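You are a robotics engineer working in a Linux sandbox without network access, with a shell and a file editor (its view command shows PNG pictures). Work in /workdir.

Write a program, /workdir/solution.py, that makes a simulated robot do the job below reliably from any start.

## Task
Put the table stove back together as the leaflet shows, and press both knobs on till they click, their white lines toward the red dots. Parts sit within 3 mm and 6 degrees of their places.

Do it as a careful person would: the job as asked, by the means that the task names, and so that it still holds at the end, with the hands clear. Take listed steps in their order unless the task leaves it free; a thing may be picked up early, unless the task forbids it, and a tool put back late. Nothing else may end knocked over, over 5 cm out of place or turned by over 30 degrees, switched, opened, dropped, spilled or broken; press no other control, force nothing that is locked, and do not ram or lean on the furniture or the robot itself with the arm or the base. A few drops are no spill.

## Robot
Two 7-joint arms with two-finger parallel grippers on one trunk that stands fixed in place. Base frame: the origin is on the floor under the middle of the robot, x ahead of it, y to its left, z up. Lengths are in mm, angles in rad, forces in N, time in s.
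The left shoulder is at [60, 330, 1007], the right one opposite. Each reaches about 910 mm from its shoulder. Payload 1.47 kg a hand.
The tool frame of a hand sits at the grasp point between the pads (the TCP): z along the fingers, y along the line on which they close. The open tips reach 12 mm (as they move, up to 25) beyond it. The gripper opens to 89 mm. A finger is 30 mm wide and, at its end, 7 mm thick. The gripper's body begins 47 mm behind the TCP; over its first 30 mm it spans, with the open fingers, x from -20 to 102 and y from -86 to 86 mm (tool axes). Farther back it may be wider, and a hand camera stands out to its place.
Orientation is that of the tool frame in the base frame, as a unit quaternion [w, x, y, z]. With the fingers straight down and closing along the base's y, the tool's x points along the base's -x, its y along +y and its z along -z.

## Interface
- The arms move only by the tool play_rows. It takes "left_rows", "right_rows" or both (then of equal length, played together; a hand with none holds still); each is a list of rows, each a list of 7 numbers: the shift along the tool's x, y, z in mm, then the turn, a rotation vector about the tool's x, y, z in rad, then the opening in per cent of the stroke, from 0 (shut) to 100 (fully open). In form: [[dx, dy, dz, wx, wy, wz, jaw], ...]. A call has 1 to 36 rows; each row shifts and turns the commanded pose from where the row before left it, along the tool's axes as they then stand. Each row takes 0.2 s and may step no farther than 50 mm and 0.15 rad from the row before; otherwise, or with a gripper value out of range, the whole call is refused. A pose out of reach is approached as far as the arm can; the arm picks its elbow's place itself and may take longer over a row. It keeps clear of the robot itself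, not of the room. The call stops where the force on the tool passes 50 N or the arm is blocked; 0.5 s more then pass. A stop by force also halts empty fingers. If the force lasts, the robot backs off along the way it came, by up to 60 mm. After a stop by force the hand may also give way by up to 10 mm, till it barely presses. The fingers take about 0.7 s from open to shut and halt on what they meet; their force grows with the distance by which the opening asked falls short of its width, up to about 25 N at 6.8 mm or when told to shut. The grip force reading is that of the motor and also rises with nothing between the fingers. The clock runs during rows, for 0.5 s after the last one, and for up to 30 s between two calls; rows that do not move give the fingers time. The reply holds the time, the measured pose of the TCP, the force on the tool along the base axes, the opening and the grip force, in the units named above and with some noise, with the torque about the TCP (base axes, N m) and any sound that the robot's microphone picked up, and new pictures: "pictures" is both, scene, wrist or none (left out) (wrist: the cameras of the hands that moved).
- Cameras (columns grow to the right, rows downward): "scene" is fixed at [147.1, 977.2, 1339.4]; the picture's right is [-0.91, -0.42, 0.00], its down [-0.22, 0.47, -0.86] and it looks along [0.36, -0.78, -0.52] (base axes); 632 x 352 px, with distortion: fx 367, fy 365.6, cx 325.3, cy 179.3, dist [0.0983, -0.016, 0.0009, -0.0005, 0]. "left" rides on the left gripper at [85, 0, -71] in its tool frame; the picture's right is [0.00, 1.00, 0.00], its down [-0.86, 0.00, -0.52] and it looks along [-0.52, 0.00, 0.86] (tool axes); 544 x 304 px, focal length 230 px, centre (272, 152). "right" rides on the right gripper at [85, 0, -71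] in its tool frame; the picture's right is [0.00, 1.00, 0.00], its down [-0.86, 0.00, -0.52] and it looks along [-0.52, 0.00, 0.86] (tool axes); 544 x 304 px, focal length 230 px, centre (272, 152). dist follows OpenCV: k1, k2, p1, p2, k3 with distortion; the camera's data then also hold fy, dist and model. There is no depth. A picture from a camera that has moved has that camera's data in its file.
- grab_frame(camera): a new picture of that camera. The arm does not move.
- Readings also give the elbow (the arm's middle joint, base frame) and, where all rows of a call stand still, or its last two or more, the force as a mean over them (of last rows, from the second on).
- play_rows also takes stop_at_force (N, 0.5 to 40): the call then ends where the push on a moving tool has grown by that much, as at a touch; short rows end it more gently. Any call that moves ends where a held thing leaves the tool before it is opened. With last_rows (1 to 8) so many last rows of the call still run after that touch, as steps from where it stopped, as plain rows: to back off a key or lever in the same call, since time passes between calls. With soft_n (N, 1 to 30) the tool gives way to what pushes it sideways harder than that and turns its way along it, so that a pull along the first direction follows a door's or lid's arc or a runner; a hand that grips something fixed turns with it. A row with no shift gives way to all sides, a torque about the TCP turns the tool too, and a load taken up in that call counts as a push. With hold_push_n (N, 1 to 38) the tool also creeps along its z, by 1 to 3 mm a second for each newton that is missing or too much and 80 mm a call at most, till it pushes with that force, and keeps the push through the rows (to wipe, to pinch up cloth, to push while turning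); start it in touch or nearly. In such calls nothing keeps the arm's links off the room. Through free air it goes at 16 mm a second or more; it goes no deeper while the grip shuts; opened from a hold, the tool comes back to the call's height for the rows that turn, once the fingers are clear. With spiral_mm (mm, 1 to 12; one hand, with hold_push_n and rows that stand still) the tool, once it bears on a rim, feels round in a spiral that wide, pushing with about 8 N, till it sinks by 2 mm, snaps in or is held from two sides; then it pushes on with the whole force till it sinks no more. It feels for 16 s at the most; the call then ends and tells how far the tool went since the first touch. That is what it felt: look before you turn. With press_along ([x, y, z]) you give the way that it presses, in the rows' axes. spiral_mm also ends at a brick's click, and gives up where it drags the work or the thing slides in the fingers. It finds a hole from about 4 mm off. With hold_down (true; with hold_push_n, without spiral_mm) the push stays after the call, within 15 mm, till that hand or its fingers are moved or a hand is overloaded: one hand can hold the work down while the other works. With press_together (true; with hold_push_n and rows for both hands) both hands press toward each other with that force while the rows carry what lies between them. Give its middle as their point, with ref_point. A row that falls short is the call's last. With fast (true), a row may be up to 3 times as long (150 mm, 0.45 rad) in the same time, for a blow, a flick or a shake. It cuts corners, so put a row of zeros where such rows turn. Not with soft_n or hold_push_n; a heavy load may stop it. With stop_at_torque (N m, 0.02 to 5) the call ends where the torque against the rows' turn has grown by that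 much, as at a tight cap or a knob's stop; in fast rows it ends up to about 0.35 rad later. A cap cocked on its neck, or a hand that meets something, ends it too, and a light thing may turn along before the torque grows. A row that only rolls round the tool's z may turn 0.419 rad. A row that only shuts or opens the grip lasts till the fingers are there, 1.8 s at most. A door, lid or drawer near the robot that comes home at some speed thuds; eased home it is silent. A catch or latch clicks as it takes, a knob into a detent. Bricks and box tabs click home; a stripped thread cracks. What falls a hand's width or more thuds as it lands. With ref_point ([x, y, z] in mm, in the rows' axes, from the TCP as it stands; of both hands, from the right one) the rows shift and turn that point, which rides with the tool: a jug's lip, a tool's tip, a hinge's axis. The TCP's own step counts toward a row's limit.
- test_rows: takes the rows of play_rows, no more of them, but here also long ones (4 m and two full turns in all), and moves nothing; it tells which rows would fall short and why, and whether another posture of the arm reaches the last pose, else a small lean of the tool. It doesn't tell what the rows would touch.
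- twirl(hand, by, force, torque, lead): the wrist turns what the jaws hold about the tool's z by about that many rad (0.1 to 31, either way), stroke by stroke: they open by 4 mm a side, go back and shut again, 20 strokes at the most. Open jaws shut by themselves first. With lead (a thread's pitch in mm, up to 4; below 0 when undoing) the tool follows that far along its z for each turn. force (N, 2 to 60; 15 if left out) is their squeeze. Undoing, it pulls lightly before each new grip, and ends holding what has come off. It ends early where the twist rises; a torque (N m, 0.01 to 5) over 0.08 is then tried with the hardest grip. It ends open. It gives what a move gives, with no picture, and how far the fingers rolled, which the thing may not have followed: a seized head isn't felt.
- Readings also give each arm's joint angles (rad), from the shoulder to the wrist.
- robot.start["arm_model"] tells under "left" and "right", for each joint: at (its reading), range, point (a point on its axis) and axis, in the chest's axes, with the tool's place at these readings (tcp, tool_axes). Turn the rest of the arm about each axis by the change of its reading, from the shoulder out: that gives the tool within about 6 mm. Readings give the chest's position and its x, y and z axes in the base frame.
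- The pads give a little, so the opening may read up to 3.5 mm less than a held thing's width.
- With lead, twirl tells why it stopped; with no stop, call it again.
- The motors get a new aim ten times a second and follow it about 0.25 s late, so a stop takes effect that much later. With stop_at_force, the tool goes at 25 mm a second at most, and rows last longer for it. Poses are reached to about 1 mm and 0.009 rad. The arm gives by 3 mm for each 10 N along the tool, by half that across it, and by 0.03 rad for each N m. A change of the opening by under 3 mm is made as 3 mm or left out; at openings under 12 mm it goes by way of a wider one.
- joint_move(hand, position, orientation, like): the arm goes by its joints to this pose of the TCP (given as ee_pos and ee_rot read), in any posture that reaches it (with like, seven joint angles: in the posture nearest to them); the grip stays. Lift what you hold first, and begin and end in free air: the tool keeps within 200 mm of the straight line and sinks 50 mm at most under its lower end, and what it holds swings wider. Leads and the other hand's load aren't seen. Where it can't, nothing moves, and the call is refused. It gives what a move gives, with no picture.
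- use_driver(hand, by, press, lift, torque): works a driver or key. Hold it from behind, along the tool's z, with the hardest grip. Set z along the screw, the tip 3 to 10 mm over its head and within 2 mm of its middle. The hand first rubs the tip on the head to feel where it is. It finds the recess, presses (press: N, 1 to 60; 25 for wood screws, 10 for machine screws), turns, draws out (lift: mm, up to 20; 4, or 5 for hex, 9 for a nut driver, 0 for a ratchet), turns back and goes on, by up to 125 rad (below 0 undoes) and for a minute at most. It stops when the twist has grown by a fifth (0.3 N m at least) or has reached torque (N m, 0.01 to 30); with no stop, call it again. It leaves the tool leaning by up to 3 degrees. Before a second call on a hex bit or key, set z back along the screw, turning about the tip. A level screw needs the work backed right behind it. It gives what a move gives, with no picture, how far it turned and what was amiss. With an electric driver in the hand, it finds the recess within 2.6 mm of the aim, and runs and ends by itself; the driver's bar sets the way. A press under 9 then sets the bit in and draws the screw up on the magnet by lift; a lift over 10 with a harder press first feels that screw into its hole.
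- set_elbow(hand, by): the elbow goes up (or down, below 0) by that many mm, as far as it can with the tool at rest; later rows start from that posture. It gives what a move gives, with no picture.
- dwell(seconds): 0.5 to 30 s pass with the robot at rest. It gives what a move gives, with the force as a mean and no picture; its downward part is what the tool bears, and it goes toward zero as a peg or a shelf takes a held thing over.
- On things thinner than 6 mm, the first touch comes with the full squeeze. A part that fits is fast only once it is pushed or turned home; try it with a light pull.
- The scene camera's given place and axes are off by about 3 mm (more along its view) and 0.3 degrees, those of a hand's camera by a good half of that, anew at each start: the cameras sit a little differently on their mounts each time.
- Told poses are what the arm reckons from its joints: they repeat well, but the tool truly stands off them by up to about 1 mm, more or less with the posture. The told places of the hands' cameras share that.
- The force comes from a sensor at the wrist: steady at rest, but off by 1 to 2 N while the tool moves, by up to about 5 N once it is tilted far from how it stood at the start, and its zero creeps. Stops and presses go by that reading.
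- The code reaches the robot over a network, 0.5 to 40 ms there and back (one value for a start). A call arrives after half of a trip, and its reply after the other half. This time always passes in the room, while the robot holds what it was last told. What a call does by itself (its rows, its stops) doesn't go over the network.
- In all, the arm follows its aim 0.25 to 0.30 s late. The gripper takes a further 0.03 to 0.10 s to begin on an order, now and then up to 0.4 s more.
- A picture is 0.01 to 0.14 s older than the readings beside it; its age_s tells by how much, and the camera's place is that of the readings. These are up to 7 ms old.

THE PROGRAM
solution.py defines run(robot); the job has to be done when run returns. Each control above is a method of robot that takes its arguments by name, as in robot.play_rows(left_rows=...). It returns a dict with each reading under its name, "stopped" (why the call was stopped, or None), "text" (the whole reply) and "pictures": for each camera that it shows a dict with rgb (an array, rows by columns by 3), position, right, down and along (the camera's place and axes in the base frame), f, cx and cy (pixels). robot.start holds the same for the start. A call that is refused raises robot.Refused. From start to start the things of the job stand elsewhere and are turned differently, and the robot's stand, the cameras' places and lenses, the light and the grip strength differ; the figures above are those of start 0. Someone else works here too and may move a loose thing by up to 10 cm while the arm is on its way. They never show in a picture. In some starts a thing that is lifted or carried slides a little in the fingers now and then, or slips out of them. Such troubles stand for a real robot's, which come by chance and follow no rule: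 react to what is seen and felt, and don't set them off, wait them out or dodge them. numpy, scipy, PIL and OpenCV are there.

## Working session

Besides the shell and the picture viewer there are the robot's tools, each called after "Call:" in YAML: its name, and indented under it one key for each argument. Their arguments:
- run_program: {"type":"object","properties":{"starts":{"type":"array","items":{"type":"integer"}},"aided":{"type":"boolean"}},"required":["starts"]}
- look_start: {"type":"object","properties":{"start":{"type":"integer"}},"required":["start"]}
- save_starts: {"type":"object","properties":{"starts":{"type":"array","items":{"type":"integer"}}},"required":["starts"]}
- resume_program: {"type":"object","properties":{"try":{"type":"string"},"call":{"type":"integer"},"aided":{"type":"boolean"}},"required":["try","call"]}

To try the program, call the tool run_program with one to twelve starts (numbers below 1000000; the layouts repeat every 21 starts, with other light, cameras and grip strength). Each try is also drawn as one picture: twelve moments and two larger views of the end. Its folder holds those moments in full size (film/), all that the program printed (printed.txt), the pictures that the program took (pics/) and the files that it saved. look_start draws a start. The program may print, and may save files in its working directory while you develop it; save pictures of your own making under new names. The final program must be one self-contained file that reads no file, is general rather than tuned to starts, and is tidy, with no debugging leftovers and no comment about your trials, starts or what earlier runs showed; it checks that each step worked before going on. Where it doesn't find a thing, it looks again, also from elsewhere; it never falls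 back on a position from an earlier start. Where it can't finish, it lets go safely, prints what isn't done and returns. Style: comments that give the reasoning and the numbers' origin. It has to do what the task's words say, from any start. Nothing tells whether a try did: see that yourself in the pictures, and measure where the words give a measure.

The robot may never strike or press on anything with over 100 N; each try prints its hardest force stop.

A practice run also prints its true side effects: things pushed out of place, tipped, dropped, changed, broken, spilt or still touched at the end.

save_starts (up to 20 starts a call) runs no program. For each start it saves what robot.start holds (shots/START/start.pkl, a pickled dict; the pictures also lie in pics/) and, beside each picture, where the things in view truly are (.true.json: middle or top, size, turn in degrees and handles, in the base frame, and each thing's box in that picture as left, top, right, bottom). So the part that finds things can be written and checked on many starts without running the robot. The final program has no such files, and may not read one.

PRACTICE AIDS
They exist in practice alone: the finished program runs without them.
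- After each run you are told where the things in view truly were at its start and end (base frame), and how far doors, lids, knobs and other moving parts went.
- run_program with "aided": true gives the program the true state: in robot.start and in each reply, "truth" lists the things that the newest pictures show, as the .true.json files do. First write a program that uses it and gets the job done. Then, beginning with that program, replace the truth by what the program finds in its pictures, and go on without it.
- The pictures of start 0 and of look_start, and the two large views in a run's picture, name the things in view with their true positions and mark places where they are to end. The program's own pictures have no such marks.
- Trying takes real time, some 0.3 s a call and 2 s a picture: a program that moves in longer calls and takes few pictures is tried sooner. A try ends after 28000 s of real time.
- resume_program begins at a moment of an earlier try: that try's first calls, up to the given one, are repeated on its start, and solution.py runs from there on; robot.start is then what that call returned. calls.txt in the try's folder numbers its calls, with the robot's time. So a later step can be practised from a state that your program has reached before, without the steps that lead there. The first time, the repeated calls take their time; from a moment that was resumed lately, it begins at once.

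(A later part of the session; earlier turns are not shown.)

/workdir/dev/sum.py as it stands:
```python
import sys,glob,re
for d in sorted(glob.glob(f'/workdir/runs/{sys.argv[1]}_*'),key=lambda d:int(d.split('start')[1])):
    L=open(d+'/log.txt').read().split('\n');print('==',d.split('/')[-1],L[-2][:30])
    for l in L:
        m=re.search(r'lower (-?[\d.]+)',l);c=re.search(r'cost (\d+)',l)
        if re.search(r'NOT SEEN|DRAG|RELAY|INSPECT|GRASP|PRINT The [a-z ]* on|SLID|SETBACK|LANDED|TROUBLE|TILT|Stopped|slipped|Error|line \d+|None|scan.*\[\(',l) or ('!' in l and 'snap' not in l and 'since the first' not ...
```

Call:
run_program:
  starts: [71,72,73,74,75,76,77,78,79,80,81,82]
  aided: true

```text
start 71: the program ran to its end; ended at 462 s after 213 calls; force stops 0; side effects: none; picture: runs/031_start71/film.png
truly, at the start (base frame, mm): drip dish middle [567.0, 354.0, 746.0], turned -2.0 degrees; large burner cup middle [443.0, 132.0, 752.0], turned -82.0 degrees; large burner ring middle [464.0, 48.0, 748.0], turned -168.0 degrees; large burner cap middle [470.0, -161.0, 748.0], turned 33.0 degrees; pan support middle [829.0, 348.0, 769.0], turned -90.0 degrees; drip dish middle [489.0, -489.0, 746.0], turned -12.0 degrees; small burner cup middle [451.0, -94.0, 752.0], turned -92.0 degrees; small burner ring middle [478.0, -247.0, 748.0], turned -92.0 degrees; small burner cap middle [432.0, -28.0, 748.0], turned -22.0 degrees; pan support middle [686.0, -491.0, 769.0], turned 74.0 degrees; stove knob middle [459.0, 284.0, 752.0], turned -58.0 degrees; stove knob middle [433.0, -356.0, 752.0], turned 108.0 degrees; table stove middle [651.0, -50.0, 783.0], turned -90.0 degrees
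truly, at the end (base frame, mm): drip dish middle [662.0, 77.0, 818.0], turned -33.0 degrees; large burner cup middle [662.0, 78.0, 826.0], turned -49.0 degrees; large burner ring middle [662.0, 78.0, 840.0], turned -168.0 degrees; large burner cap middle [661.0, 78.0, 849.0], turned 167.0 degrees; pan support middle [662.0, 76.0, 841.0], turned -180.0 degrees; drip dish middle [663.0, -178.0, 818.0], turned 22.0 degrees; small burner cup middle [661.0, -179.0, 826.0], turned -47.0 degrees; small burner ring middle [661.0, -179.0, 840.0], turned 118.0 degrees; small burner cap middle [661.0, -178.0, 849.0], turned -52.0 degrees; pan support middle [663.0, -178.0, 841.0], turned 90.0 degrees; stove knob middle [560.0, -14.0, 826.0], turned -90.0 degrees; stove knob middle [560.0, -86.0, 826.0], turned -90.0 degrees
The stove is together, and both knobs have clicked.

start 72: the program ran to its end; ended at 432 s after 207 calls; force stops 0; side effects: none; picture: runs/031_start72/film.png
truly, at the start (base frame, mm): drip dish middle [460.0, 424.0, 746.0], turned -82.0 degrees; large burner cup middle [594.0, 399.0, 752.0], turned 143.0 degrees; large burner ring middle [441.0, 84.0, 748.0], turned -78.0 degrees; large burner cap middle [444.0, -217.0, 748.0], turned -107.0 degrees; pan support middle [808.0, 295.0, 769.0], turned -91.0 degrees; drip dish middle [507.0, -531.0, 746.0], turned -10.0 degrees; small burner cup middle [416.0, -94.0, 752.0], turned -94.0 degrees; small burner ring middle [561.0, -354.0, 748.0], turned 89.0 degrees; small burner cap middle [435.0, 9.0, 748.0], turned -90.0 degrees; pan support middle [748.0, -469.0, 769.0], turned -40.0 degrees; stove knob middle [499.0, 285.0, 752.0], turned -136.0 degrees; stove knob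 middle [466.0, -307.0, 752.0], turned -77.0 degrees; table stove middle [651.0, -50.0, 783.0], turned -90.0 degrees
truly, at the end (base frame, mm): drip dish middle [661.0, 78.0, 818.0], turned -128.0 degrees; large burner cup middle [662.0, 78.0, 826.0], turned 113.0 degrees; large burner ring middle [663.0, 78.0, 840.0], turned -77.0 degrees; large burner cap middle [663.0, 77.0, 849.0], turned -77.0 degrees; pan support middle [662.0, 78.0, 841.0], turned -90.0 degrees; drip dish middle [662.0, -177.0, 818.0], turned 35.0 degrees; small burner cup middle [663.0, -178.0, 826.0], turned -109.0 degrees; small burner ring middle [663.0, -178.0, 840.0], turned 149.0 degrees; small burner cap middle [663.0, -177.0, 849.0], turned -120.0 degrees; pan support middle [663.0, -178.0, 841.0], turned 0.0 degrees; stove knob middle [560.0, -14.0, 826.0], turned -90.0 degrees; stove knob middle [560.0, -86.0, 826.0], turned -90.0 degrees
The stove is together, and both knobs have clicked.

start 73: the program ran to its end; ended at 422 s after 201 calls; force stops 0; side effects: none; picture: runs/031_start73/film.png
truly, at the start (base frame, mm): drip dish middle [540.0, 313.0, 746.0], turned -51.0 degrees; large burner cup middle [465.0, 91.0, 752.0], turned -92.0 degrees; large burner ring middle [467.0, -47.0, 748.0], turned -87.0 degrees; large burner cap middle [456.0, -291.0, 748.0], turned -87.0 degrees; pan support middle [771.0, 286.0, 769.0], turned 68.0 degrees; drip dish middle [510.0, -642.0, 746.0], turned -69.0 degrees; small burner cup middle [440.0, -199.0, 752.0], turned 24.0 degrees; small burner ring middle [445.0, -370.0, 748.0], turned -99.0 degrees; small burner cap middle [444.0, -119.0, 748.0], turned 114.0 degrees; pan support middle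 [720.0, -586.0, 769.0], turned -7.0 degrees; stove knob middle [681.0, 126.0, 752.0], turned 168.0 degrees; stove knob middle [544.0, -444.0, 752.0], turned -82.0 degrees; table stove middle [651.0, -150.0, 783.0], turned -90.0 degrees
truly, at the end (base frame, mm): drip dish middle [661.0, -22.0, 818.0], turned -80.0 degrees; large burner cup middle [661.0, -22.0, 826.0], turned -77.0 degrees; large burner ring middle [662.0, -21.0, 840.0], turned 138.0 degrees; large burner cap middle [662.0, -21.0, 849.0], turned -87.0 degrees; pan support middle [661.0, -21.0, 841.0], turned 0.0 degrees; drip dish middle [662.0, -277.0, 818.0], turned -38.0 degrees; small burner cup middle [662.0, -278.0, 826.0], turned 9.0 degrees; small burner ring middle [663.0, -277.0, 840.0], turned -100.0 degrees; small burner cap middle [663.0, -277.0, 849.0], turned 84.0 degrees; pan support middle [662.0, -278.0, 841.0], turned 90.0 degrees; stove knob middle [560.0, -114.0, 826.0], turned -90.0 degrees; stove knob middle [560.0, -186.0, 826.0], turned -90.0 degrees
The stove is together, and both knobs have clicked.

start 74: the program ran to its end; ended at 908 s after 372 calls; force stops 0; side effects: none; picture: runs/031_start74/film.png
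truly, at the start (base frame, mm): drip dish middle [565.0, 316.0, 746.0], turned 107.0 degrees; large burner cup middle [457.0, 135.0, 752.0], turned -90.0 degrees; large burner ring middle [453.0, 52.0, 748.0], turned -103.0 degrees; large burner cap middle [455.0, -393.0, 748.0], turned -141.0 degrees; pan support middle [839.0, 379.0, 769.0], turned 124.0 degrees; drip dish middle [476.0, -540.0, 746.0], turned -93.0 degrees; small burner cup middle [465.0, -98.0, 752.0], turned -41.0 degrees; small burner ring middle [422.0, -264.0, 748.0], turned 148.0 degrees; small burner cap middle [481.0, -34.0, 748.0], turned 1.0 degrees; pan support middle [651.0, -468.0, 769.0], turned 95.0 degrees; stove knob middle [421.0, 266.0, 752.0], turned -150.0 degrees; stove knob middle [577.0, -324.0, 752.0], turned 23.0 degrees; table stove middle [651.0, -50.0, 783.0], turned -90.0 degrees
truly, at the end (base frame, mm): drip dish middle [663.0, 78.0, 818.0], turned 75.0 degrees; large burner cup middle [663.0, 78.0, 826.0], turned -75.0 degrees; large burner ring middle [664.0, 77.0, 840.0], turned -103.0 degrees; large burner cap middle [663.0, 77.0, 849.0], turned -142.0 degrees; pan support middle [663.0, 77.0, 841.0], turned 90.0 degrees; drip dish middle [663.0, -177.0, 818.0], turned -49.0 degrees; small burner cup middle [662.0, -178.0, 826.0], turned -49.0 degrees; small burner ring middle [662.0, -179.0, 840.0], turned 131.0 degrees; small burner cap middle [662.0, -180.0, 849.0], turned -42.0 degrees; pan support middle [662.0, -178.0, 841.0], turned 180.0 degrees; stove knob middle [560.0, -14.0, 826.0], turned -90.0 degrees; stove knob middle [560.0, -86.0, 826.0], turned -91.0 degrees
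The small burner cap on the right: the arm did not get there.
The stove is together, and both knobs have clicked.

start 75: the program ran to its end; ended at 441 s after 208 calls; force stops 0; side effects: none; picture: runs/031_start75/film.png
truly, at the start (base frame, mm): drip dish middle [588.0, 303.0, 746.0], turned -56.0 degrees; large burner cup middle [503.0, 62.0, 752.0], turned -86.0 degrees; large burner ring middle [510.0, -25.0, 748.0], turned 163.0 degrees; large burner cap middle [490.0, -232.0, 748.0], turned -90.0 degrees; pan support middle [811.0, 260.0, 769.0], turned -82.0 degrees; drip dish middle [513.0, -587.0, 746.0], turned 39.0 degrees; small burner cup middle [512.0, -141.0, 752.0], turned 108.0 degrees; small burner ring middle [495.0, -302.0, 748.0], turned -94.0 degrees; small burner cap middle [618.0, -430.0, 748.0], turned -126.0 degrees; pan support middle [733.0, -584.0, 769.0], turned 49.0 degrees; stove knob middle [486.0, 139.0, 752.0], turned -168.0 degrees; stove knob middle [520.0, -373.0, 752.0], turned -84.0 degrees; table stove middle [701.0, -100.0, 783.0], turned -90.0 degrees
truly, at the end (base frame, mm): drip dish middle [713.0, 28.0, 818.0], turned -86.0 degrees; large burner cup middle [711.0, 28.0, 826.0], turned -85.0 degrees; large burner ring middle [712.0, 27.0, 840.0], turned 162.0 degrees; large burner cap middle [712.0, 28.0, 849.0], turned -49.0 degrees; pan support middle [713.0, 28.0, 841.0], turned -90.0 degrees; drip dish middle [712.0, -228.0, 818.0], turned 84.0 degrees; small burner cup middle [712.0, -228.0, 826.0], turned 92.0 degrees; small burner ring middle [713.0, -228.0, 840.0], turned -124.0 degrees; small burner cap middle [713.0, -229.0, 849.0], turned -96.0 degrees; pan support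 middle [712.0, -228.0, 841.0], turned 90.0 degrees; stove knob middle [610.0, -64.0, 826.0], turned -90.0 degrees; stove knob middle [610.0, -136.0, 826.0], turned -90.0 degrees
The stove is together, and both knobs have clicked.

start 76: the program ran to its end; ended at 446 s after 213 calls; force stops 0; side effects: none; picture: runs/031_start76/film.png
truly, at the start (base frame, mm): drip dish middle [487.0, 465.0, 746.0], turned 51.0 degrees; large burner cup middle [443.0, 139.0, 752.0], turned 120.0 degrees; large burner ring middle [458.0, 45.0, 748.0], turned -97.0 degrees; large burner cap middle [458.0, -178.0, 748.0], turned -76.0 degrees; pan support middle [707.0, 363.0, 769.0], turned -58.0 degrees; drip dish middle [487.0, -485.0, 746.0], turned 165.0 degrees; small burner cup middle [462.0, -105.0, 752.0], turned 170.0 degrees; small burner ring middle [471.0, -336.0, 748.0], turned -105.0 degrees; small burner cap middle [473.0, -23.0, 748.0], turned 177.0 degrees; pan support middle [680.0, -439.0, 769.0], turned -166.0 degrees; stove knob middle [460.0, 263.0, 752.0], turned -129.0 degrees; stove knob middle [436.0, -267.0, 752.0], turned -77.0 degrees; table stove middle [651.0, -50.0, 783.0], turned -90.0 degrees
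truly, at the end (base frame, mm): drip dish middle [662.0, 78.0, 818.0], turned 7.0 degrees; large burner cup middle [662.0, 77.0, 826.0], turned 120.0 degrees; large burner ring middle [662.0, 77.0, 840.0], turned -97.0 degrees; large burner cap middle [663.0, 78.0, 849.0], turned -76.0 degrees; pan support middle [663.0, 79.0, 841.0], turned -90.0 degrees; drip dish middle [663.0, -178.0, 818.0], turned -164.0 degrees; small burner cup middle [662.0, -178.0, 826.0], turned 4.0 degrees; small burner ring middle [662.0, -177.0, 840.0], turned -90.0 degrees; small burner cap middle [662.0, -177.0, 849.0], turned 27.0 degrees; pan support middle [663.0, -178.0, 841.0], turned -90.0 degrees; stove knob middle [560.0, -14.0, 826.0], turned -90.0 degrees; stove knob middle [560.0, -86.0, 826.0], turned -90.0 degrees
The stove is together, and both knobs have clicked.

start 77: the program ran to its end; ended at 468 s after 208 calls; force stops 0; side effects: none; picture: runs/031_start77/film.png
truly, at the start (base frame, mm): drip dish middle [576.0, 460.0, 746.0], turned 152.0 degrees; large burner cup middle [468.0, 154.0, 752.0], turned -92.0 degrees; large burner ring middle [511.0, 65.0, 748.0], turned -74.0 degrees; large burner cap middle [523.0, -111.0, 748.0], turned -104.0 degrees; pan support middle [829.0, 381.0, 769.0], turned 51.0 degrees; drip dish middle [534.0, -407.0, 746.0], turned -82.0 degrees; small burner cup middle [488.0, -12.0, 752.0], turned -100.0 degrees; small burner ring middle [520.0, -186.0, 748.0], turned -81.0 degrees; small burner cap middle [532.0, 165.0, 748.0], turned 163.0 degrees; pan support middle [724.0, -441.0, 769.0], turned -9.0 degrees; stove knob middle [529.0, 238.0, 752.0], turned 155.0 degrees; stove knob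 middle [498.0, -294.0, 752.0], turned 73.0 degrees; table stove middle [701.0, 0.0, 783.0], turned -90.0 degrees
truly, at the end (base frame, mm): drip dish middle [712.0, 127.0, 818.0], turned 122.0 degrees; large burner cup middle [713.0, 127.0, 826.0], turned -77.0 degrees; large burner ring middle [712.0, 127.0, 840.0], turned -59.0 degrees; large burner cap middle [711.0, 127.0, 849.0], turned 61.0 degrees; pan support middle [713.0, 126.0, 841.0], turned 0.0 degrees; drip dish middle [712.0, -128.0, 818.0], turned -54.0 degrees; small burner cup middle [712.0, -127.0, 826.0], turned -115.0 degrees; small burner ring middle [713.0, -127.0, 840.0], turned -36.0 degrees; small burner cap middle [712.0, -127.0, 849.0], turned 133.0 degrees; pan support middle [712.0, -127.0, 841.0], turned 90.0 degrees; stove knob middle [610.0, 36.0, 826.0], turned -91.0 degrees; stove knob middle [610.0, -36.0, 826.0], turned -90.0 degrees
The stove is together, and both knobs have clicked.

start 78: the program ran to its end; ended at 466 s after 220 calls; force stops 0; side effects: none; picture: runs/031_start78/film.png
truly, at the start (base frame, mm): drip dish middle [526.0, 496.0, 746.0], turned -145.0 degrees; large burner cup middle [472.0, 240.0, 752.0], turned -91.0 degrees; large burner ring middle [453.0, 156.0, 748.0], turned -83.0 degrees; large burner cap middle [451.0, -75.0, 748.0], turned -70.0 degrees; pan support middle [770.0, 481.0, 769.0], turned -94.0 degrees; drip dish middle [477.0, -351.0, 746.0], turned 92.0 degrees; small burner cup middle [427.0, 0.0, 752.0], turned -95.0 degrees; small burner ring middle [431.0, -153.0, 748.0], turned -90.0 degrees; small burner cap middle [445.0, 333.0, 748.0], turned 65.0 degrees; pan support middle [716.0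, -378.0, 769.0], turned 14.0 degrees; stove knob middle [580.0, 346.0, 752.0], turned 50.0 degrees; stove knob middle [436.0, -221.0, 752.0], turned -59.0 degrees; table stove middle [652.0, 50.0, 783.0], turned -90.0 degrees
truly, at the end (base frame, mm): drip dish middle [663.0, 178.0, 818.0], turned -176.0 degrees; large burner cup middle [662.0, 177.0, 826.0], turned 60.0 degrees; large burner ring middle [663.0, 178.0, 840.0], turned -67.0 degrees; large burner cap middle [662.0, 178.0, 849.0], turned -40.0 degrees; pan support middle [663.0, 179.0, 841.0], turned -180.0 degrees; drip dish middle [662.0, -78.0, 818.0], turned 122.0 degrees; pan support middle [662.0, -78.0, 841.0], turned 90.0 degrees; stove knob middle [560.0, 86.0, 826.0], turned -90.0 degrees; stove knob middle [560.0, 14.0, 826.0], turned -90.0 degrees
The stove is together, and both knobs have clicked.

start 79: the program ran to its end; ended at 453 s after 208 calls; force stops 0; side effects: none; picture: runs/031_start79/film.png
truly, at the start (base frame, mm): drip dish middle [557.0, 435.0, 746.0], turned -155.0 degrees; large burner cup middle [518.0, 247.0, 752.0], turned -99.0 degrees; large burner ring middle [491.0, 152.0, 748.0], turned -96.0 degrees; large burner cap middle [527.0, -82.0, 748.0], turned -79.0 degrees; pan support middle [833.0, 509.0, 769.0], turned -135.0 degrees; drip dish middle [549.0, -362.0, 746.0], turned -85.0 degrees; small burner cup middle [501.0, 17.0, 752.0], turned -98.0 degrees; small burner ring middle [485.0, -186.0, 748.0], turned -58.0 degrees; small burner cap middle [485.0, 84.0, 748.0], turned 8.0 degrees; pan support middle [744.0, -410.0, 769.0], turned -78.0 degrees; stove knob middle [691.0, 353.0, 752.0], turned -135.0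 degrees; stove knob middle [584.0, -233.0, 752.0], turned -63.0 degrees; table stove middle [702.0, 50.0, 783.0], turned -90.0 degrees
truly, at the end (base frame, mm): drip dish middle [713.0, 178.0, 818.0], turned 175.0 degrees; large burner cup middle [712.0, 178.0, 826.0], turned -84.0 degrees; large burner ring middle [712.0, 178.0, 840.0], turned -65.0 degrees; large burner cap middle [712.0, 179.0, 849.0], turned 86.0 degrees; pan support middle [714.0, 178.0, 841.0], turned -180.0 degrees; drip dish middle [712.0, -78.0, 818.0], turned -70.0 degrees; small burner cup middle [712.0, -78.0, 826.0], turned -128.0 degrees; small burner ring middle [712.0, -78.0, 840.0], turned -58.0 degrees; small burner cap middle [712.0, -77.0, 849.0], turned -21.0 degrees; pan support middle [712.0, -78.0, 841.0], turned 0.0 degrees; stove knob middle [610.0, 86.0, 826.0], turned -90.0 degrees; stove knob middle [610.0, 14.0, 826.0], turned -90.0 degrees
The stove is together, and both knobs have clicked.

start 80: the program ran to its end; ended at 437 s after 206 calls; force stops 0; side effects: none; picture: runs/031_start80/film.png
truly, at the start (base frame, mm): drip dish middle [530.0, 374.0, 746.0], turned -158.0 degrees; large burner cup middle [432.0, 177.0, 752.0], turned -85.0 degrees; large burner ring middle [467.0, 102.0, 748.0], turned 179.0 degrees; large burner cap middle [439.0, -347.0, 748.0], turned 0.0 degrees; pan support middle [781.0, 419.0, 769.0], turned -148.0 degrees; drip dish middle [572.0, -455.0, 746.0], turned -111.0 degrees; small burner cup middle [472.0, -39.0, 752.0], turned 3.0 degrees; small burner ring middle [437.0, -123.0, 748.0], turned -91.0 degrees; small burner cap middle [422.0, 32.0, 748.0], turned -4.0 degrees; pan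 support middle [829.0, -345.0, 769.0], turned 0.0 degrees; stove knob middle [426.0, 248.0, 752.0], turned 177.0 degrees; stove knob middle [531.0, -301.0, 752.0], turned -96.0 degrees; table stove middle [651.0, 0.0, 783.0], turned -90.0 degrees
truly, at the end (base frame, mm): drip dish middle [662.0, 129.0, 818.0], turned -173.0 degrees; large burner cup middle [662.0, 128.0, 826.0], turned -70.0 degrees; large burner ring middle [663.0, 129.0, 840.0], turned -30.0 degrees; large burner cap middle [662.0, 129.0, 849.0], turned 31.0 degrees; pan support middle [662.0, 129.0, 841.0], turned -180.0 degrees; drip dish middle [662.0, -127.0, 818.0], turned -81.0 degrees; small burner cup middle [662.0, -128.0, 826.0], turned -148.0 degrees; small burner ring middle [662.0, -127.0, 840.0], turned -106.0 degrees; small burner cap middle [661.0, -127.0, 849.0], turned -34.0 degrees; pan support middle [663.0, -127.0, 841.0], turned 90.0 degrees; stove knob middle [560.0, 36.0, 826.0], turned -91.0 degrees; stove knob middle [560.0, -36.0, 826.0], turned -90.0 degrees
The stove is together, and both knobs have clicked.

start 81: the program ran to its end; ended at 456 s after 206 calls; force stops 0; side effects: none; picture: runs/031_start81/film.png
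truly, at the start (base frame, mm): drip dish middle [550.0, 385.0, 746.0], turned 36.0 degrees; large burner cup middle [502.0, 156.0, 752.0], turned 168.0 degrees; large burner ring middle [499.0, 67.0, 748.0], turned 178.0 degrees; large burner cap middle [527.0, -203.0, 748.0], turned 172.0 degrees; pan support middle [779.0, 379.0, 769.0], turned 7.0 degrees; drip dish middle [589.0, -541.0, 746.0], turned -89.0 degrees; small burner cup middle [516.0, -96.0, 752.0], turned 130.0 degrees; small burner ring middle [477.0, -293.0, 748.0], turned -176.0 degrees; small burner cap middle [499.0, -1.0, 748.0], turned 48.0 degrees; pan support middle [777.0, -398.0, 769.0], turned -180.0 degrees; stove knob middle [594.0, 245.0, 752.0], turned -54.0 degrees; stove knob middle [551.0, -416.0, 752.0], turned 53.0 degrees; table stove middle [701.0, -50.0, 783.0], turned -90.0 degrees
truly, at the end (base frame, mm): drip dish middle [712.0, 78.0, 818.0], turned 21.0 degrees; large burner cup middle [712.0, 78.0, 826.0], turned 168.0 degrees; large burner ring middle [712.0, 78.0, 840.0], turned -152.0 degrees; large burner cap middle [713.0, 77.0, 849.0], turned 173.0 degrees; pan support middle [712.0, 78.0, 841.0], turned 0.0 degrees; drip dish middle [712.0, -177.0, 818.0], turned -60.0 degrees; small burner cup middle [712.0, -178.0, 826.0], turned 115.0 degrees; small burner ring middle [712.0, -177.0, 840.0], turned -161.0 degrees; small burner cap middle [712.0, -177.0, 849.0], turned 33.0 degrees; pan support middle [712.0, -177.0, 841.0], turned -90.0 degrees; stove knob middle [610.0, -14.0, 826.0], turned -90.0 degrees; stove knob middle [610.0, -86.0, 826.0], turned -90.0 degrees
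The stove is together, and both knobs have clicked.

start 82: the program ran to its end; ended at 640 s after 274 calls; force stops 0; side effects: none; picture: runs/031_start82/film.png
truly, at the start (base frame, mm): drip dish middle [541.0, 289.0, 746.0], turned -2.0 degrees; large burner cup middle [488.0, 34.0, 752.0], turned -82.0 degrees; large burner ring middle [512.0, -69.0, 748.0], turned -94.0 degrees; large burner cap middle [495.0, -266.0, 748.0], turned -100.0 degrees; pan support middle [782.0, 267.0, 769.0], turned -157.0 degrees; drip dish middle [541.0, -562.0, 746.0], turned 47.0 degrees; small burner cup middle [514.0, -146.0, 752.0], turned -92.0 degrees; small burner ring middle [601.0, -396.0, 748.0], turned -73.0 degrees; small burner cap middle [469.0, 152.0, 748.0], turned 96.0 degrees; pan support middle [803.0, -465.0, 769.0], turned 92.0 degrees; stove knob middle [579.0, 174.0, 752.0], turned 113.0 degrees; stove knob middle [489.0, -352.0, 752.0], turned 56.0 degrees; table stove middle [701.0, -100.0, 783.0], turned -90.0 degrees
truly, at the end (base frame, mm): drip dish middle [712.0, 27.0, 818.0], turned -32.0 degrees; large burner cup middle [712.0, 27.0, 826.0], turned -82.0 degrees; large burner ring middle [712.0, 27.0, 840.0], turned -105.0 degrees; large burner cap middle [712.0, 27.0, 849.0], turned -85.0 degrees; pan support middle [712.0, 27.0, 841.0], turned -180.0 degrees; drip dish middle [713.0, -228.0, 818.0], turned 90.0 degrees; small burner cup middle [712.0, -228.0, 826.0], turned -108.0 degrees; small burner ring middle [712.0, -228.0, 840.0], turned 5.0 degrees; small burner cap middle [711.0, -228.0, 849.0], turned 21.0 degrees; pan support middle [713.0, -228.0, 841.0], turned 180.0 degrees; stove knob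 middle [610.0, -64.0, 826.0], turned -93.0 degrees; stove knob middle [610.0, -136.0, 826.0], turned -90.0 degrees
The stove is together, and both knobs have clicked.
```

```bash
cd /workdir; python dev/sum.py 031 170 | head -120
```

```text
== 031_start71 [213   462] cpu 31.735973127
[ 55   140]   see #17 match 0.09 shift [-8.8 -1. ] NOT SEEN err [-19.7 -53.7  -0.3]
== 031_start72 [207   432] cpu 30.676357949
== 031_start73 [201   422] cpu 32.997184341
[192   406]   lower 2.3 [-0.7, 0.1, 0.0]
== 031_start74 [372   908] cpu 153.893570499
[ 33    94]   peek #11 [0.78, 0.82] seat [-0.   1.4  0. ] sunk [5.8] w 53.7 left slide [-0.   0.2 -0. ] tilt 0 SLID
[ 97   234]   see #28 match 0.13 shift [-1.5  1.1] NOT SEEN err [-25.6 -63.8  -0.5]
[120   278]    ! play_rows ['stopped in row 32 (right hand): the held thing left the tool; the commanded pose is now the measured one']
[120   278] SETBACK it slipped out of the fingers
[120   278] PRINT The large burner cap on the left: it slipped out of the fingers.
[120   278] SETBACK it slipped out of the fingers
[123   281] LANDED large burner cap from [22. 92. 58.] at [14. 79.  2.] tilt 6
[137   322]   INSPECT #36 [609.  41. 869.] 1.39 [602.3  28.  812.1] err [ 0.5 -0.4 -1. ] TILT 6 seen 7
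[139   343] RELAY large burner cap [602.3  28.  812.1] to [565.5 316.5 739.5] lean 0 left cost 8 w 44 out 0 tilt 0 angles [24.  7.  1.]>[-2. -0.  0.]
[143   354]   GRASP True 42.8
[145   361]    ! play_rows ['stopped in row 9 (left hand): the held thing left the tool; the commanded pose is now the measured one']
[145   361] SETBACK it slipped out of the fingers
[145   361] PRINT The large burner cap on the left: it slipped out of the fingers.
[145   361] SETBACK it slipped out of the fingers
[148   364] LANDED large burner cap from [-20. 368. -54.] at [-21. 367. -71.] tilt 0
[158   382]   INSPECT #40 [566. 316. 758.] 1.48 [567.2 316.3 739.5] err [ 1.2  0.3 -0.5]
[182   443]   lower 4.0 [0.2, -0.5, 0.8]
[184   462] SETBACK the arm did not get there
[184   462] PRINT The small burner cap on the right: the arm did not get there.
[186   471]   lower 3.7 [-0.1, -0.4, 0.0]
[189   474] LANDED small burner cap from [-106.   16.  -60.] at [-105.   17.  -71.] tilt 0
[198   496]   INSPECT #50 [481. -35. 751.] 1.49 [482.5 -35.2 739.5] err [ 0.5 -1.2 -0.5]
[209   528]    ! play_rows ['stopped in row 7 (right hand): the held thing left the tool; the commanded pose is now the measured one']
[209   528] SETBACK it slipped out of the fingers
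[209   528] PRINT The small burner cap on the right: it slipped out of the fingers.
[209   528] SETBACK it slipped out of the fingers
[212   531] LANDED small burner cap from [-89.  -2.  20.] at [-115.  144.  -71.] tilt 180
[224   563]   INSPECT #57 [498. -53. 831.] 0.19 [509.3 -86.3 811. ] err [  46.2 -179.4   64.1] TILT 180 seen 98
[234   591]   INSPECT #61 [472.  86. 747.] 1.41 [470.6  93.3 738.5] err [-0.4  0.3 -1.5] TILT 180 seen 180
[236   614] RELAY small burner cap [470.6  93.3 738.5] to [573.2 316.3 769.6] lean 72 left cost 73 w 32 out 0 tilt -45 angles [-185.  -45.    0.]>[-2. 63.  0.]
[240   629]   GRASP True 32.0
[243   641]   lower -4.0 [-0.6, -0.2, -1.2]
[248   653] LANDED small burner cap from [-21. 368. -47.] at [-46. 373. -68.] tilt 40
[255   662]   INSPECT #65 [566. 317. 763.] 1.60 [544.4 319.3 743.7] err [ 0.4  0.2 -1. ] TILT 40 seen 38
[257   680] scan #68 [566. 317.] 5 [('small burner cap', array([544.4, 319.3, 743.7]), 'err [ 0.4  0.2 -1. ] TILT 40 seen 38')]
[257   680] RELAY small burner cap [544.4 319.3 743.7] to [565.5 316.5 739.5] lean 0 left cost 23 w 32 out 0 tilt -5 angles [-37.  33.   1.]>[-2. -5.  0.]
[261   690]   GRASP True 31.3
[268   705] LANDED small burner cap from [-21. 367. -63.] at [-20. 367. -71.] tilt 0
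[275   713]   INSPECT #69 [566. 316. 747.] 1.49 [567.  316.5 738.5] err [ 1.   0.5 -1.5]
[294   760]    ! play_rows ['stopped in row 5 (left hand): the held thing left the tool; the commanded pose is now the measured one']
[294   760] SETBACK it slipped out of the fingers
[294   760] PRINT The pan support on the left: it slipped out of the fingers.
[294   760] SETBACK it slipped out of the fingers
[297   763] LANDED pan support from [253. 430.  -7.] at [250. 429. -71.] tilt 0
[304   771]   INSPECT #78 [839. 379. 804.] 1.41 [836.  378.6 738.5] err [-0.   0.6 -1.5] yaw -0.5
[361   887]   lower 10.1 [0.7, 0.0, 0.5]
== 031_start75 [208   441] cpu 30.300471754
[113   260]   see #33 match 0.08 shift [-10.   -1.5] NOT SEEN err [ 9.2 60.3  0.2]
== 031_start76 [213   446] cpu 30.060983131
[ 71   168]   see #22 match 0.08 shift [-6.   5.4] NOT SEEN err [-25.4 -36.8  -0.7]
[ 72   170]   GRASP False 55.7
== 031_start77 [208   468] cpu 35.320984808
[ 41   115]   see #13 match 0.02 shift [ 0.7 -9.3] NOT SEEN err [ 2.9 53.5  0.4]
[171   380] plan knob [528.3 237.6 739.9] left cost 46 w 36 out 0 tilt 0 angles [-57.  -0.   0.]>[60. -0.  0.]
== 031_start78 [220   466] cpu 40.1407224
[146   320]   peek #44 [0.79, 0.36] seat [ 1.5 -1.2  0. ] sunk [7.2] w 4.9 left slide [-2.   0.1  0.3] tilt 5 SLID
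[148   325]   lower -6.8 [-0.5, 0.7, 2.7]
[158   342]    ! play_rows ['stopped in row 5 (right hand): the held thing left the tool; the commanded pose is now the measured one']
[158   342] SETBACK it slipped out of the fingers
[158   342] PRINT The pan support on the right: it slipped out of the fingers.
[158   342] SETBACK it slipped out of the fingers
[161   345] LANDED pan support from [ 129. -429.   -7.] at [ 126. -428.  -73.] tilt 0
[168   353]   INSPECT #48 [ 717. -378.  806.] 1.38 [ 714.6 -376.2  741. ] err [1.6 0.8 1. ] yaw 0.3
[176   375]   peek #53 [0.84, 0.45] seat [-0.3 -0.3  0. ] sunk [4.6] w 4.9 left slide [-2.9  0.7  1.2] tilt 4 SLID
[178   380]   lower -3.5 [0.2, 0.2, 1.1]
[209   444]   peek #61 [0.89, 0.76] seat [ 0.2 -0.1  0. ] sunk [3.3] w 12.8 left slide [-1.1  0.5  1.4] tilt 0 SLID
== 031_start79 [208   453] cpu 31.35792963
== 031_start80 [206   437] cpu 31.91339333500
== 031_start81 [206   456] cpu 32.07644048100
[ 18    51] scan #5 [548. 370.] 7 [('small burner cap', array([499.4,   8.7, 740.1]), 'err [0.4 9.7 0.1]')]
[ 20    59] scan #6 [788. 350.] 8 [('small burner cap', array([499.4,   8.7, 740.1]), 'err [0.4 9.7 0.1]')]
== 031_start82 [274   640] cpu 81.392776538
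[ 23    68] scan #7 [ 506. -231.] 11 [('small burner cap', array([469.7, 140.8, 739. ]), 'err [  0.7 -11.2  -1. ]')]
[ 25    76] scan #8 [ 546. -521.] 11 [('small burner cap', array([469.7, 140.8, 739. ]), 'err [  0.7 -11.2  -1. ]')]
[ 27    83] scan #9 [ 786. -501.] 12 [('small burner cap', array([469.7, 140.8, 739. ]), 'err [  0.7 -11.2  -1. ]')]
[ 92   219]    ! play_rows ['stopped in row 4 (left hand): the held thing left the tool; the commanded pose is now the measured one']
[ 92   219] SETBACK it slipped out of the fingers
[ 92   219] PRINT The large burner ring on the left: it slipped out of the fingers.
[ 92   219] SETBACK it slipped out of the fingers
[ 95   222] LANDED large burner ring from [-121.   36.   20.] at [-121.   37.  -71.] tilt 0
[105   246]   INSPECT #28 [515. -65. 831.] 1.76 [514.4 -66.2 739. ] err [-0.6 -2.2 -1. ]
[127   305]    ! play_rows ['stopped in row 16 (right hand): the held thing left the tool; the commanded pose is now the measured one']
[127   305] SETBACK it slipped out of the fingers
[127   305] PRINT The small burner ring on the right: it slipped out of the fingers.
[127   305] SETBACK it slipped out of the fingers
[130   309] LANDED small burner ring from [  29. -141.   64.] at [  28. -140.    7.] tilt 23
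[137   316]   INSPECT #37 [ 665. -242.  875.] 1.32 [ 659.9 -243.2  818.6] err [-0.8 -1.5 -0.1] TILT 23 seen 25
[142   346] scan #40 [ 539. -562.] 7 [('small burner cap', array([469.7, 140.8, 739. ]), 'err [  0.7 -11.2  -1. ]'), ('small burner ring', array([ 659.9, -243.2,  818.6])
[142   346] RELAY small burner ring [ 659.9 -243.2  818.6] to [ 539.2 -562.5  739. ] lean 0 right cost 14 w 46 out 0 tilt 20 angles [ 7. -4. -2.]>[-26.  20.   0.]
[146   359]   GRASP True 44.6
[152   375] LANDED small burner ring from [ -96. -462.  -63.] at [ -94. -462.  -71.] tilt 0
[162   394]   INSPECT #41 [ 540. -563.  748.] 1.74 [ 540.1 -564.   739. ] err [-1.9 -1.  -1. ]
[246   577]   lower -2.3 [0.2, -0.2, 1.2]
[265   624]   lower 2.3 [-0.1, -0.6, 0.4]
```

```bash
cd /workdir; sed -n 1,420p dev/main.py
```

```text
"""Put the two-burner table stove back together, as its leaflet shows.

The order is drip dishes, burner cups, burner rings, burner caps, pan supports (arms on the
diagonals) and knobs (white lines toward the red dots, pressed till they click).

Everything is found with the hand cameras, by laying a wire model of its edges over the picture.
Each part is looked at before it is gripped, again in the hand beside its seat, is felt into
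place, and is looked at once more after it has been let go. A part that has been moved is looked
for anew; one that has fallen is found however it lies, set upright on the table and taken again.

Lengths are in mm, angles in degrees, forces in N. A part's place is the middle of its foot.
"""
import itertools
from contextlib import suppress
from dataclasses import dataclass, field, replace
from functools import cached_property

import cv2
import numpy as np
from scipy.ndimage import maximum_filter
from scipy.optimize import least_squares
from scipy.spatial.transform import Rotation

X, Y, Z = np.eye(3)


class Trouble(Exception):
    """The job cannot go on."""


class Setback(Exception):
    """This attempt with a part has failed; another may succeed."""


# ---------------------------------------------------------------------------------- geometry

def rot_z(yaw):
    return Rotation.from_rotvec(np.multiply.outer(yaw, Z), degrees=True).as_matrix()


def leaning(lean):
    """The turn that belongs to a lean, which is a level rotation vector."""
    return Rotation.from_rotvec(np.asarray(lean) @ [X, Y], degrees=True).as_matrix()


def wrap(angle, period=360):
    return (angle + period / 2) % period - period / 2


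def apart(a, b):
    """Level distance."""
    return np.linalg.norm((a - b)[..., :2], axis=-1)


@dataclass(frozen=True)
class Pose:
    """A pose of the tool. With all angles 0 the fingers point down, with the camera on the side
    away from the robot. Tilt swings the finger tips toward the camera's side; roll raises one
    finger over the other."""
    p: np.ndarray
    yaw: float
    tilt: float
    roll: float = 0

    @classmethod
    def of(cls, p, axes, near):
        """Of all yaws that are whole turns apart, this takes the one near the given."""
        yaw, roll, dip = Rotation.from_matrix(axes * [1, -1, -1]).as_euler('ZXY', degrees=True)
        return cls(p, near + wrap(yaw - near), -dip, roll)

    @property
    def angles(self):
        return np.array([self.yaw, self.tilt, self.roll])

    @property
    def axes(self):
        return Rotation.from_euler('ZXY', [self.yaw, self.roll, -self.tilt], degrees=True).as_matrix() * [1, -1, -1]

    def moved(self, step):
        return replace(self, p=self.p + step)

    def up(self, step):
        return self.moved(step * Z)

    def back(self, step):
        """As nearly upward as goes with a thing between the open pads."""
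        across = self.axes[:, 1]
        way = Z - across[2] * across
        return self.moved(step * way / np.linalg.norm(way))

    def at_least(self, z):
        return self.up(max(0, z - self.p[2]))

    def toward(self, end, step, turn):
        """The poses on the straight way to another, at most so many mm and degrees apart."""
        shift, swing = end.p - self.p, end.angles - self.angles
        count = int(max(np.linalg.norm(shift) / step, np.linalg.norm(swing) / turn)) + 1
        return [Pose(self.p + k / count * shift, *(self.angles + k / count * swing)) for k in range(1, count + 1)]


# ------------------------------------------------------------------------------- wire models
# An outline has one row for each sample on an edge: its point, its tangent, and the normal of
# a face that must be turned to the camera for the edge to show (zero: it always shows).

def circle(radius, z, facing=0, up=0, centre=(0, 0)):
    """The normal has so much of the outward and of the upward direction: facing 1 keeps the arc
    on the camera's side, -1 the arc beyond."""
    angle = np.linspace(0, 2 * np.pi, int(16 + 1.2 * radius), endpoint=False)
    out = np.c_[np.cos(angle), np.sin(angle), 0 * angle]
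    return np.stack([radius * out + [*centre, z], np.cross(Z, out), facing * out + up * Z], axis=1)


def line(a, b, facing=(0, 0, 0), gap=2):
    a, b = np.array(a, float), np.array(b, float)
    length = np.linalg.norm(b - a)
    return np.array([[p, (b - a) / length, facing] for p in np.linspace(a, b, int(2 + length / gap))])


def joined(*outlines):
    return np.vstack(outlines)


def mirrored(outline):
    return joined(outline, outline * [1, -1, 1])


def shifted(outline, step):
    return outline + [step, 0 * Z, 0 * Z]


def thinned(outline, count):
    return outline[np.linspace(0, len(outline) - 1, count).astype(int)]


def rectangle(x0, x1, half, z):
    return joined(mirrored(line((x0 + 1, half, z), (x1 - 1, half, z))),
                  *(line((x, 1 - half, z), (x, half - 1, z)) for x in (x0, x1)))


# ------------------------------------------------------------------- the stove and its parts
# All sizes were measured on close pictures of the things. The stove's frame has its origin on
# the top, midway between the red dots, and its x axis from the spindles toward the dots.

STOVE_HEIGHT = 72
STOVE_MIDDLE, STOVE_HALF = np.array([57, 0]), np.array([126, 235])
BURNER = np.array([75, 128, 0])     # the large one; the small one is its mirror image
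SPINDLE = np.array([-27, 36, 0])
PEG_HEIGHT = 14                     # of the burner seats and the spindles alike

LARGE_SEAT, SMALL_SEAT = (joined(circle(bore, 13.7), circle(23.7, 12.7)) for bore in (17.7, 13.7))
WASHER_AND_DOT = joined(circle(7.8, 0, 1), circle(7.8, 1.5, -1), circle(3.25, 0, centre=(27, 0)))
WELL = joined(circle(68.5, 6, 1), circle(66.3, 6.3, -1))    # the raised edge round a burner
PANEL = mirrored(shifted(WASHER_AND_DOT, SPINDLE))
STOVE = joined(PANEL, mirrored(shifted(WELL, BURNER)),
               shifted(LARGE_SEAT, BURNER), shifted(SMALL_SEAT, BURNER * [1, -1, 1]))


@dataclass(frozen=True)
class Grip:
    width: float
    low: float          # height of the finger tips over the part's foot
    every: int = 15     # step between the yaws from which the part can be taken so
    out: float = 0      # distance from the part's axis, away from the camera's side
    cost: float = 0


NO_EDGES = np.zeros((0, 3, 3))


@dataclass(frozen=True, eq=False)
class Kind:
    name: str
    radius: float
    height: float
    circles: np.ndarray     # the edges that look alike at any yaw
    colour: str
    face: tuple             # radius and height of a circle on which that colour shows
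    least: float            # the least match of the edges that counts as seeing it
    grips: tuple
    level: float            # height of its foot over the stove's top when it is in place
    entry: float            # the same where it would stand on the rim of its seat
    marks: np.ndarray = field(default_factory=NO_EDGES.copy)    # the edges that show its yaw
    sides: np.ndarray = field(default_factory=NO_EDGES.copy)    # those that show when it tips about x
    period: int = 15        # the turn after which it fits again (round parts: any step)
    yaw: float = 0          # its yaw on the stove
    under: 'Kind' = None    # the same part lying upside down, as the small ones can
    flipped: bool = False

    @property
    def outline(self):
        return joined(self.circles, self.marks)

    @property
    def round(self):
        return not len(self.marks)

    @property
    def small(self):
        return self.flipped or self.under is not None

    def with_underside(self, circles, face_z, grips, sides=NO_EDGES):
        return replace(self, under=replace(self, circles=circles, marks=NO_EDGES, sides=sides, grips=grips,
                                           face=(self.radius - 4, face_z), period=15, flipped=True))


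def spigot_end(body, spigot, length):
    """Its rim shows once the camera looks past the body."""
    return circle(spigot, 0, 1, up=(spigot - body) / length)


def cup(size, radius, spigot):
    top = joined(circle(radius - 0.2, 23.8), circle(radius - 7.5, 24, up=1), circle(7.8, 17, up=1))
    under = joined(circle(radius - 0.2, 12), circle(radius, 0.3, 1), circle(spigot, 24), circle(7.8, 24, up=1))
    return Kind(f'{size} burner cup', radius, 24, top, 'steel', (radius - 4, 24), 0.7,
                (Grip(2 * radius, 13.5),), level=2, entry=14,
                sides=joined(circle(radius, 12, 1), spigot_end(radius, spigot, 12))
                ).with_underside(under, 12, (Grip(2 * radius, 3), Grip(2 * spigot, 13.5, cost=20)))


def ring(size, radius, spigot):
    top = joined(circle(radius - 1, 15.5), circle(10.2, 15.7, up=1))
    under = joined(circle(radius - 0.6, 9.5), circle(radius - 0.6, 0.5, 1), circle(spigot, 16), circle(9.4, 16, up=1))
    return Kind(f'{size} burner ring', radius, 16, top, 'brass', (radius - 8, 16), 0.7,
                (Grip(2 * radius, 7.5),), level=20, entry=26,
                sides=joined(circle(radius - 0.6, 6.5, 1), spigot_end(radius, spigot, 6))
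                ).with_underside(under, 10, (Grip(2 * radius, 2), Grip(2 * spigot, 11, cost=20)))


def cap(size, radius, spigot=7.6):
    top = joined(circle(radius, 14, -1), circle(radius - 1, 14.5, 1), circle(radius, 7, 1))
    under = joined(circle(radius, 9.3), circle(radius - 0.7, 1.5, 1), circle(spigot, 16))
    return Kind(f'{size} burner cap', radius, 16, top, 'black', (0.7 * radius, 15), 0.62,
                (Grip(2 * radius, 8),), level=29, entry=36,
                sides=spigot_end(radius, spigot, 7)
                ).with_underside(under, 9, (Grip(2 * radius, 1.5), Grip(2 * spigot, 10.5, cost=20)))


# Cups, rings and caps stand on a narrow spigot. The tips stop 1 to 1.5 mm above the underside
# of the wide body, so that they stay off the part beneath when the spigot goes home.
LARGE_CUP, SMALL_CUP = cup('large', 28, 15.4), cup('small', 22, 11.4)
LARGE_RING, SMALL_RING = ring('large', 29, 17.8), ring('small', 23, 12.6)
LARGE_CAP, SMALL_CAP = cap('large', 22), cap('small', 16)

# A dish is wider than the gripper opens, so it is taken by the collar round its hole, which
# stands 5 mm higher than its rim.
DISH_RIM = joined(circle(63.8, 8), circle(54.8, 1))
DISH = Kind('drip dish', 64, 8, joined(DISH_RIM, circle(25.3, 12.5)),
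            'steel', (42, 1), 0.65, (Grip(55, 3),), level=0, entry=14)

# A pan support is taken by one of its four arms; the nearer to the middle, the less it sags.
ARM = mirrored(joined(line((27, 2.4, 58), (75, 2.4, 58), -Y, 4), line((27, 2.4, 48), (66, 2.4, 48), Y, 4)))
SUPPORT = Kind('pan support', 78, 58,
               joined(circle(77.8, 7.5, -1), circle(77.8, 0, 1), circle(72, 7.5, 1), circle(72, 0, -1)),
               'black', (75, 7), 0.5, (Grip(5, 38, 90, out=46), Grip(5, 38, 90, out=60, cost=5)),
               level=0, entry=6, marks=joined(*(ARM @ rot_z(a).T for a in (0, 90, 180, 270))),
               period=90, yaw=45)

# A knob is best taken by its bar, which squares it to the fingers. Where there is no room for
# that, its flat disc can be taken from any side. Its x axis runs along the white line.
KNOB = Kind('knob', 18, 24, joined(circle(18, 6.5, -1), circle(18, 0.3, 1)), 'black', (13, 7), 0.48,
            (Grip(13, 8.5, 180), Grip(36, 1.8, cost=25)), level=3, entry=14,
            marks=joined(rectangle(-16, 16, 5.8, 23), rectangle(3, 16, 1.75, 24)), period=360)
# On its side it rests on the edges of the disc and of the bar, so the bar is level.
BAR = [(-16, 5.8, 14), (-16, 5.8, 0), (16, 5.8, 0), (16, 5.8, 14)]
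KNOB = KNOB.with_underside(joined(circle(18, 23.7), circle(18, 17.5, 1), circle(3.5, 24)), 24, (Grip(36, 15),),
                           joined(*(line(a, b, Y - 0.7 * Z) for a, b in itertools.pairwise(BAR))))


@dataclass(frozen=True, eq=False)
class Step:
    kind: Kind
    side: int           # 1 left (the large burner), -1 right
    guides: tuple       # outlines that are concentric with the place, in the stove's heights

    @property
    def name(self):
        return f"{self.kind.name} on the {'left' if self.side > 0 else 'right'}"

    @property
    def place(self):
        return (SPINDLE if self.kind is KNOB else BURNER) * [1, self.side, 1] + self.kind.level * Z


def onto(kind):
    """Each part has some play on the one beneath. An aim midway between that part and the
    burner's own axis keeps the errors from adding up."""
    return shifted(kind.outline, kind.level * Z), WELL


STEPS = (Step(DISH, 1, (LARGE_SEAT,)), Step(DISH, -1, (SMALL_SEAT,)),
         Step(LARGE_CUP, 1, (LARGE_SEAT,)), Step(SMALL_CUP, -1, (SMALL_SEAT,)),
         Step(LARGE_RING, 1, onto(LARGE_CUP)), Step(SMALL_RING, -1, onto(SMALL_CUP)),
         Step(LARGE_CAP, 1, onto(LARGE_RING)), Step(SMALL_CAP, -1, onto(SMALL_RING)),
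         Step(SUPPORT, 1, (DISH_RIM,)), Step(SUPPORT, -1, (DISH_RIM,)),
         Step(KNOB, 1, (WASHER_AND_DOT,)), Step(KNOB, -1, (WASHER_AND_DOT,)))


def drum(kind, foot, axis):
    """The foot, radius and height of the upright drum round a part with this axis (or of many)."""
    cos, sin = abs(axis[..., 2]), apart(axis, Z)
    half = kind.height / 2 * cos + kind.radius * sin
    radius = np.maximum(kind.radius, kind.radius * cos + kind.height / 2 * sin)
    return foot + kind.height / 2 * axis - half[..., None] * Z, radius, 2 * half


@dataclass(frozen=True, eq=False)
class Thing:
    kind: Kind
    p: np.ndarray
    yaw: float
    lean: tuple = (0, 0)
    sure: float = 0     # how well its edges matched; 1 or more counts as seen

    @classmethod
    def of(cls, kind, p, axes):
        lean = Rotation.align_vectors(axes[:, 2], Z)[0].as_rotvec(degrees=True)[:2]
        x, y, _ = leaning(lean).T @ axes[:, 0]
        return cls(kind, p, np.degrees(np.arctan2(y, x)), tuple(lean))

    @cached_property
    def axes(self):
        return leaning(self.lean) @ rot_z(self.yaw)

    @cached_property
    def drum(self):
        return drum(self.kind, self.p, self.axes[:, 2])

    @cached_property
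    def drums(self):
        """Drums that hold the thing closely: a pan support is a low ring with room between its arms."""
        if self.kind is not SUPPORT or not self.upright:
            return [self.drum]
        return [(self.p, SUPPORT.radius, 8)] + [(self.p + out * rot_z(self.yaw + turn)[:, 0], 12, SUPPORT.height)
                                                for turn in (0, 90, 180, 270) for out in (36, 52, 68)]

    @property
    def middle(self):
        return self.p + self.kind.height / 2 * self.axes[:, 2]

    @property
    def upright(self):
        return not any(self.lean) and not self.kind.flipped

    @property
    def claim(self):
        """Ranks sightings that share a place. A knob's disc would pass for a cap, so knobs lead."""
        return self.kind is KNOB, self.sure


# ---------------------------------------------------------------------------------- the hand

FULL_OPENING = 89
CAMERA = np.array([85., 0, -71])    # its nominal place in the tool frame
CAMERA_TILT = 31                    # with this tilt of the tool it looks straight down
REST_JOINTS = np.radians([-20, -40, 0, 138, 0, 72, -20])    # at Hand.rest, with the elbow on top


def tip(opening):
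    """How far the finger tips reach beyond the TCP: they swing on links 53.8 mm long."""
    return np.sqrt(53.8 ** 2 - ((opening - 19) / 2) ** 2) - 28.3


def finger_outline(opening):
    """The edges of both pads that stand out against the background, in the tool frame."""
    y, z = opening / 2 + 1, tip(opening) - 0.5
    return mirrored(joined(line((14, y + 7.3, z - 2), (14, y + 7.3, z - 12), gap=1.5),
                           line((14, y + 3, z), (14, y + 5.5, z), gap=0.4),
                           line((9, y, z), (-9, y, z)),
                           line((-14, y, z - 4), (-14, y, z - 26), gap=3)))


def finger_hull(opening):
    """Points round one finger, up to its first joint, in the tool frame."""
    return np.array([(x, opening / 2 + y, tip(opening) - back)
                     for back, outer in ((0, 8.5), (9, 14), (45, 20))
                     for y in (0, outer) for x in (-15, 0, 15)])


def link_hull(opening):
    """Points round the links that carry one finger, in the tool frame."""
    return np.array([(x, opening / 2 + y, tip(opening) - back)
                     for back, y in ((38, 0), (38, 26), (70, 5), (70, 45)) for x in (-14, 14)])


def hand_hull(opening):
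    """Points on everything of the hand that may touch something, in the tool frame."""
    joint, knuckle = [opening / 2 + 20, tip(opening) - 45], [54 + 0.39 * opening, -36 - 0.3 * opening]
    link = [(x, y, z) for y, z in np.linspace(joint, knuckle, 4) for x in (-10, 10)]
    palm = [(x, y, -46) for x in (-22, 22) for y in (0, 25, 50)]
    body = [(-60, y, z) for y in (0, 35) for z in (-82, -150, -200, -250)] + [(60, 35, -250), (0, 60, -250)]
    camera = [(73, 13, -72), (93, 13, -63), (111, 13, -85)]
    return mirrored(np.vstack([finger_hull(opening), link, palm, body, camera]))


def slide(direction):
    return np.r_[direction, 0, 0, 0]


def spin(axis):
    return np.r_[0, 0, 0, np.radians(axis)]


class Picture:
    """A picture of a hand camera, and the means to lay outlines over it."""

    def __init__(self, shot, origin):
        self.rgb = shot['rgb'].astype(np.float32)
        self.origin = origin
        self.axes = np.array([shot['right'], shot['down'], shot['along']]).T
        self.focal = shot['f']
        self.centre = np.array([shot['cx'], shot['cy']]) - 0.5     # pixels count from their middles
        soft = cv2.GaussianBlur(self.rgb, (0, 0), 0.6)
        gx, gy = (cv2.Scharr(soft, -1, *order, scale=1 / 32) for order in ((1, 0), (0, 1)))
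        xx, yy, xy = (gx * gx).mean(2), (gy * gy).mean(2), (gx * gy).mean(2)
        self.tensor = np.dstack([xx, yy, xy])
        # The direction of the edges, as a doubled angle, at equal weight for every edge that
        # rises over the grain: glare, shadow and colour cast then make little difference.
        grain = 1 + 0.02 * soft.mean(2)
        self.edges = {0: np.dstack([xx - yy, 2 * xy]) / (xx + yy + grain ** 2)[..., None]}     # by blur
        # How far below the camera each pixel sees; the border sees nothing.
```

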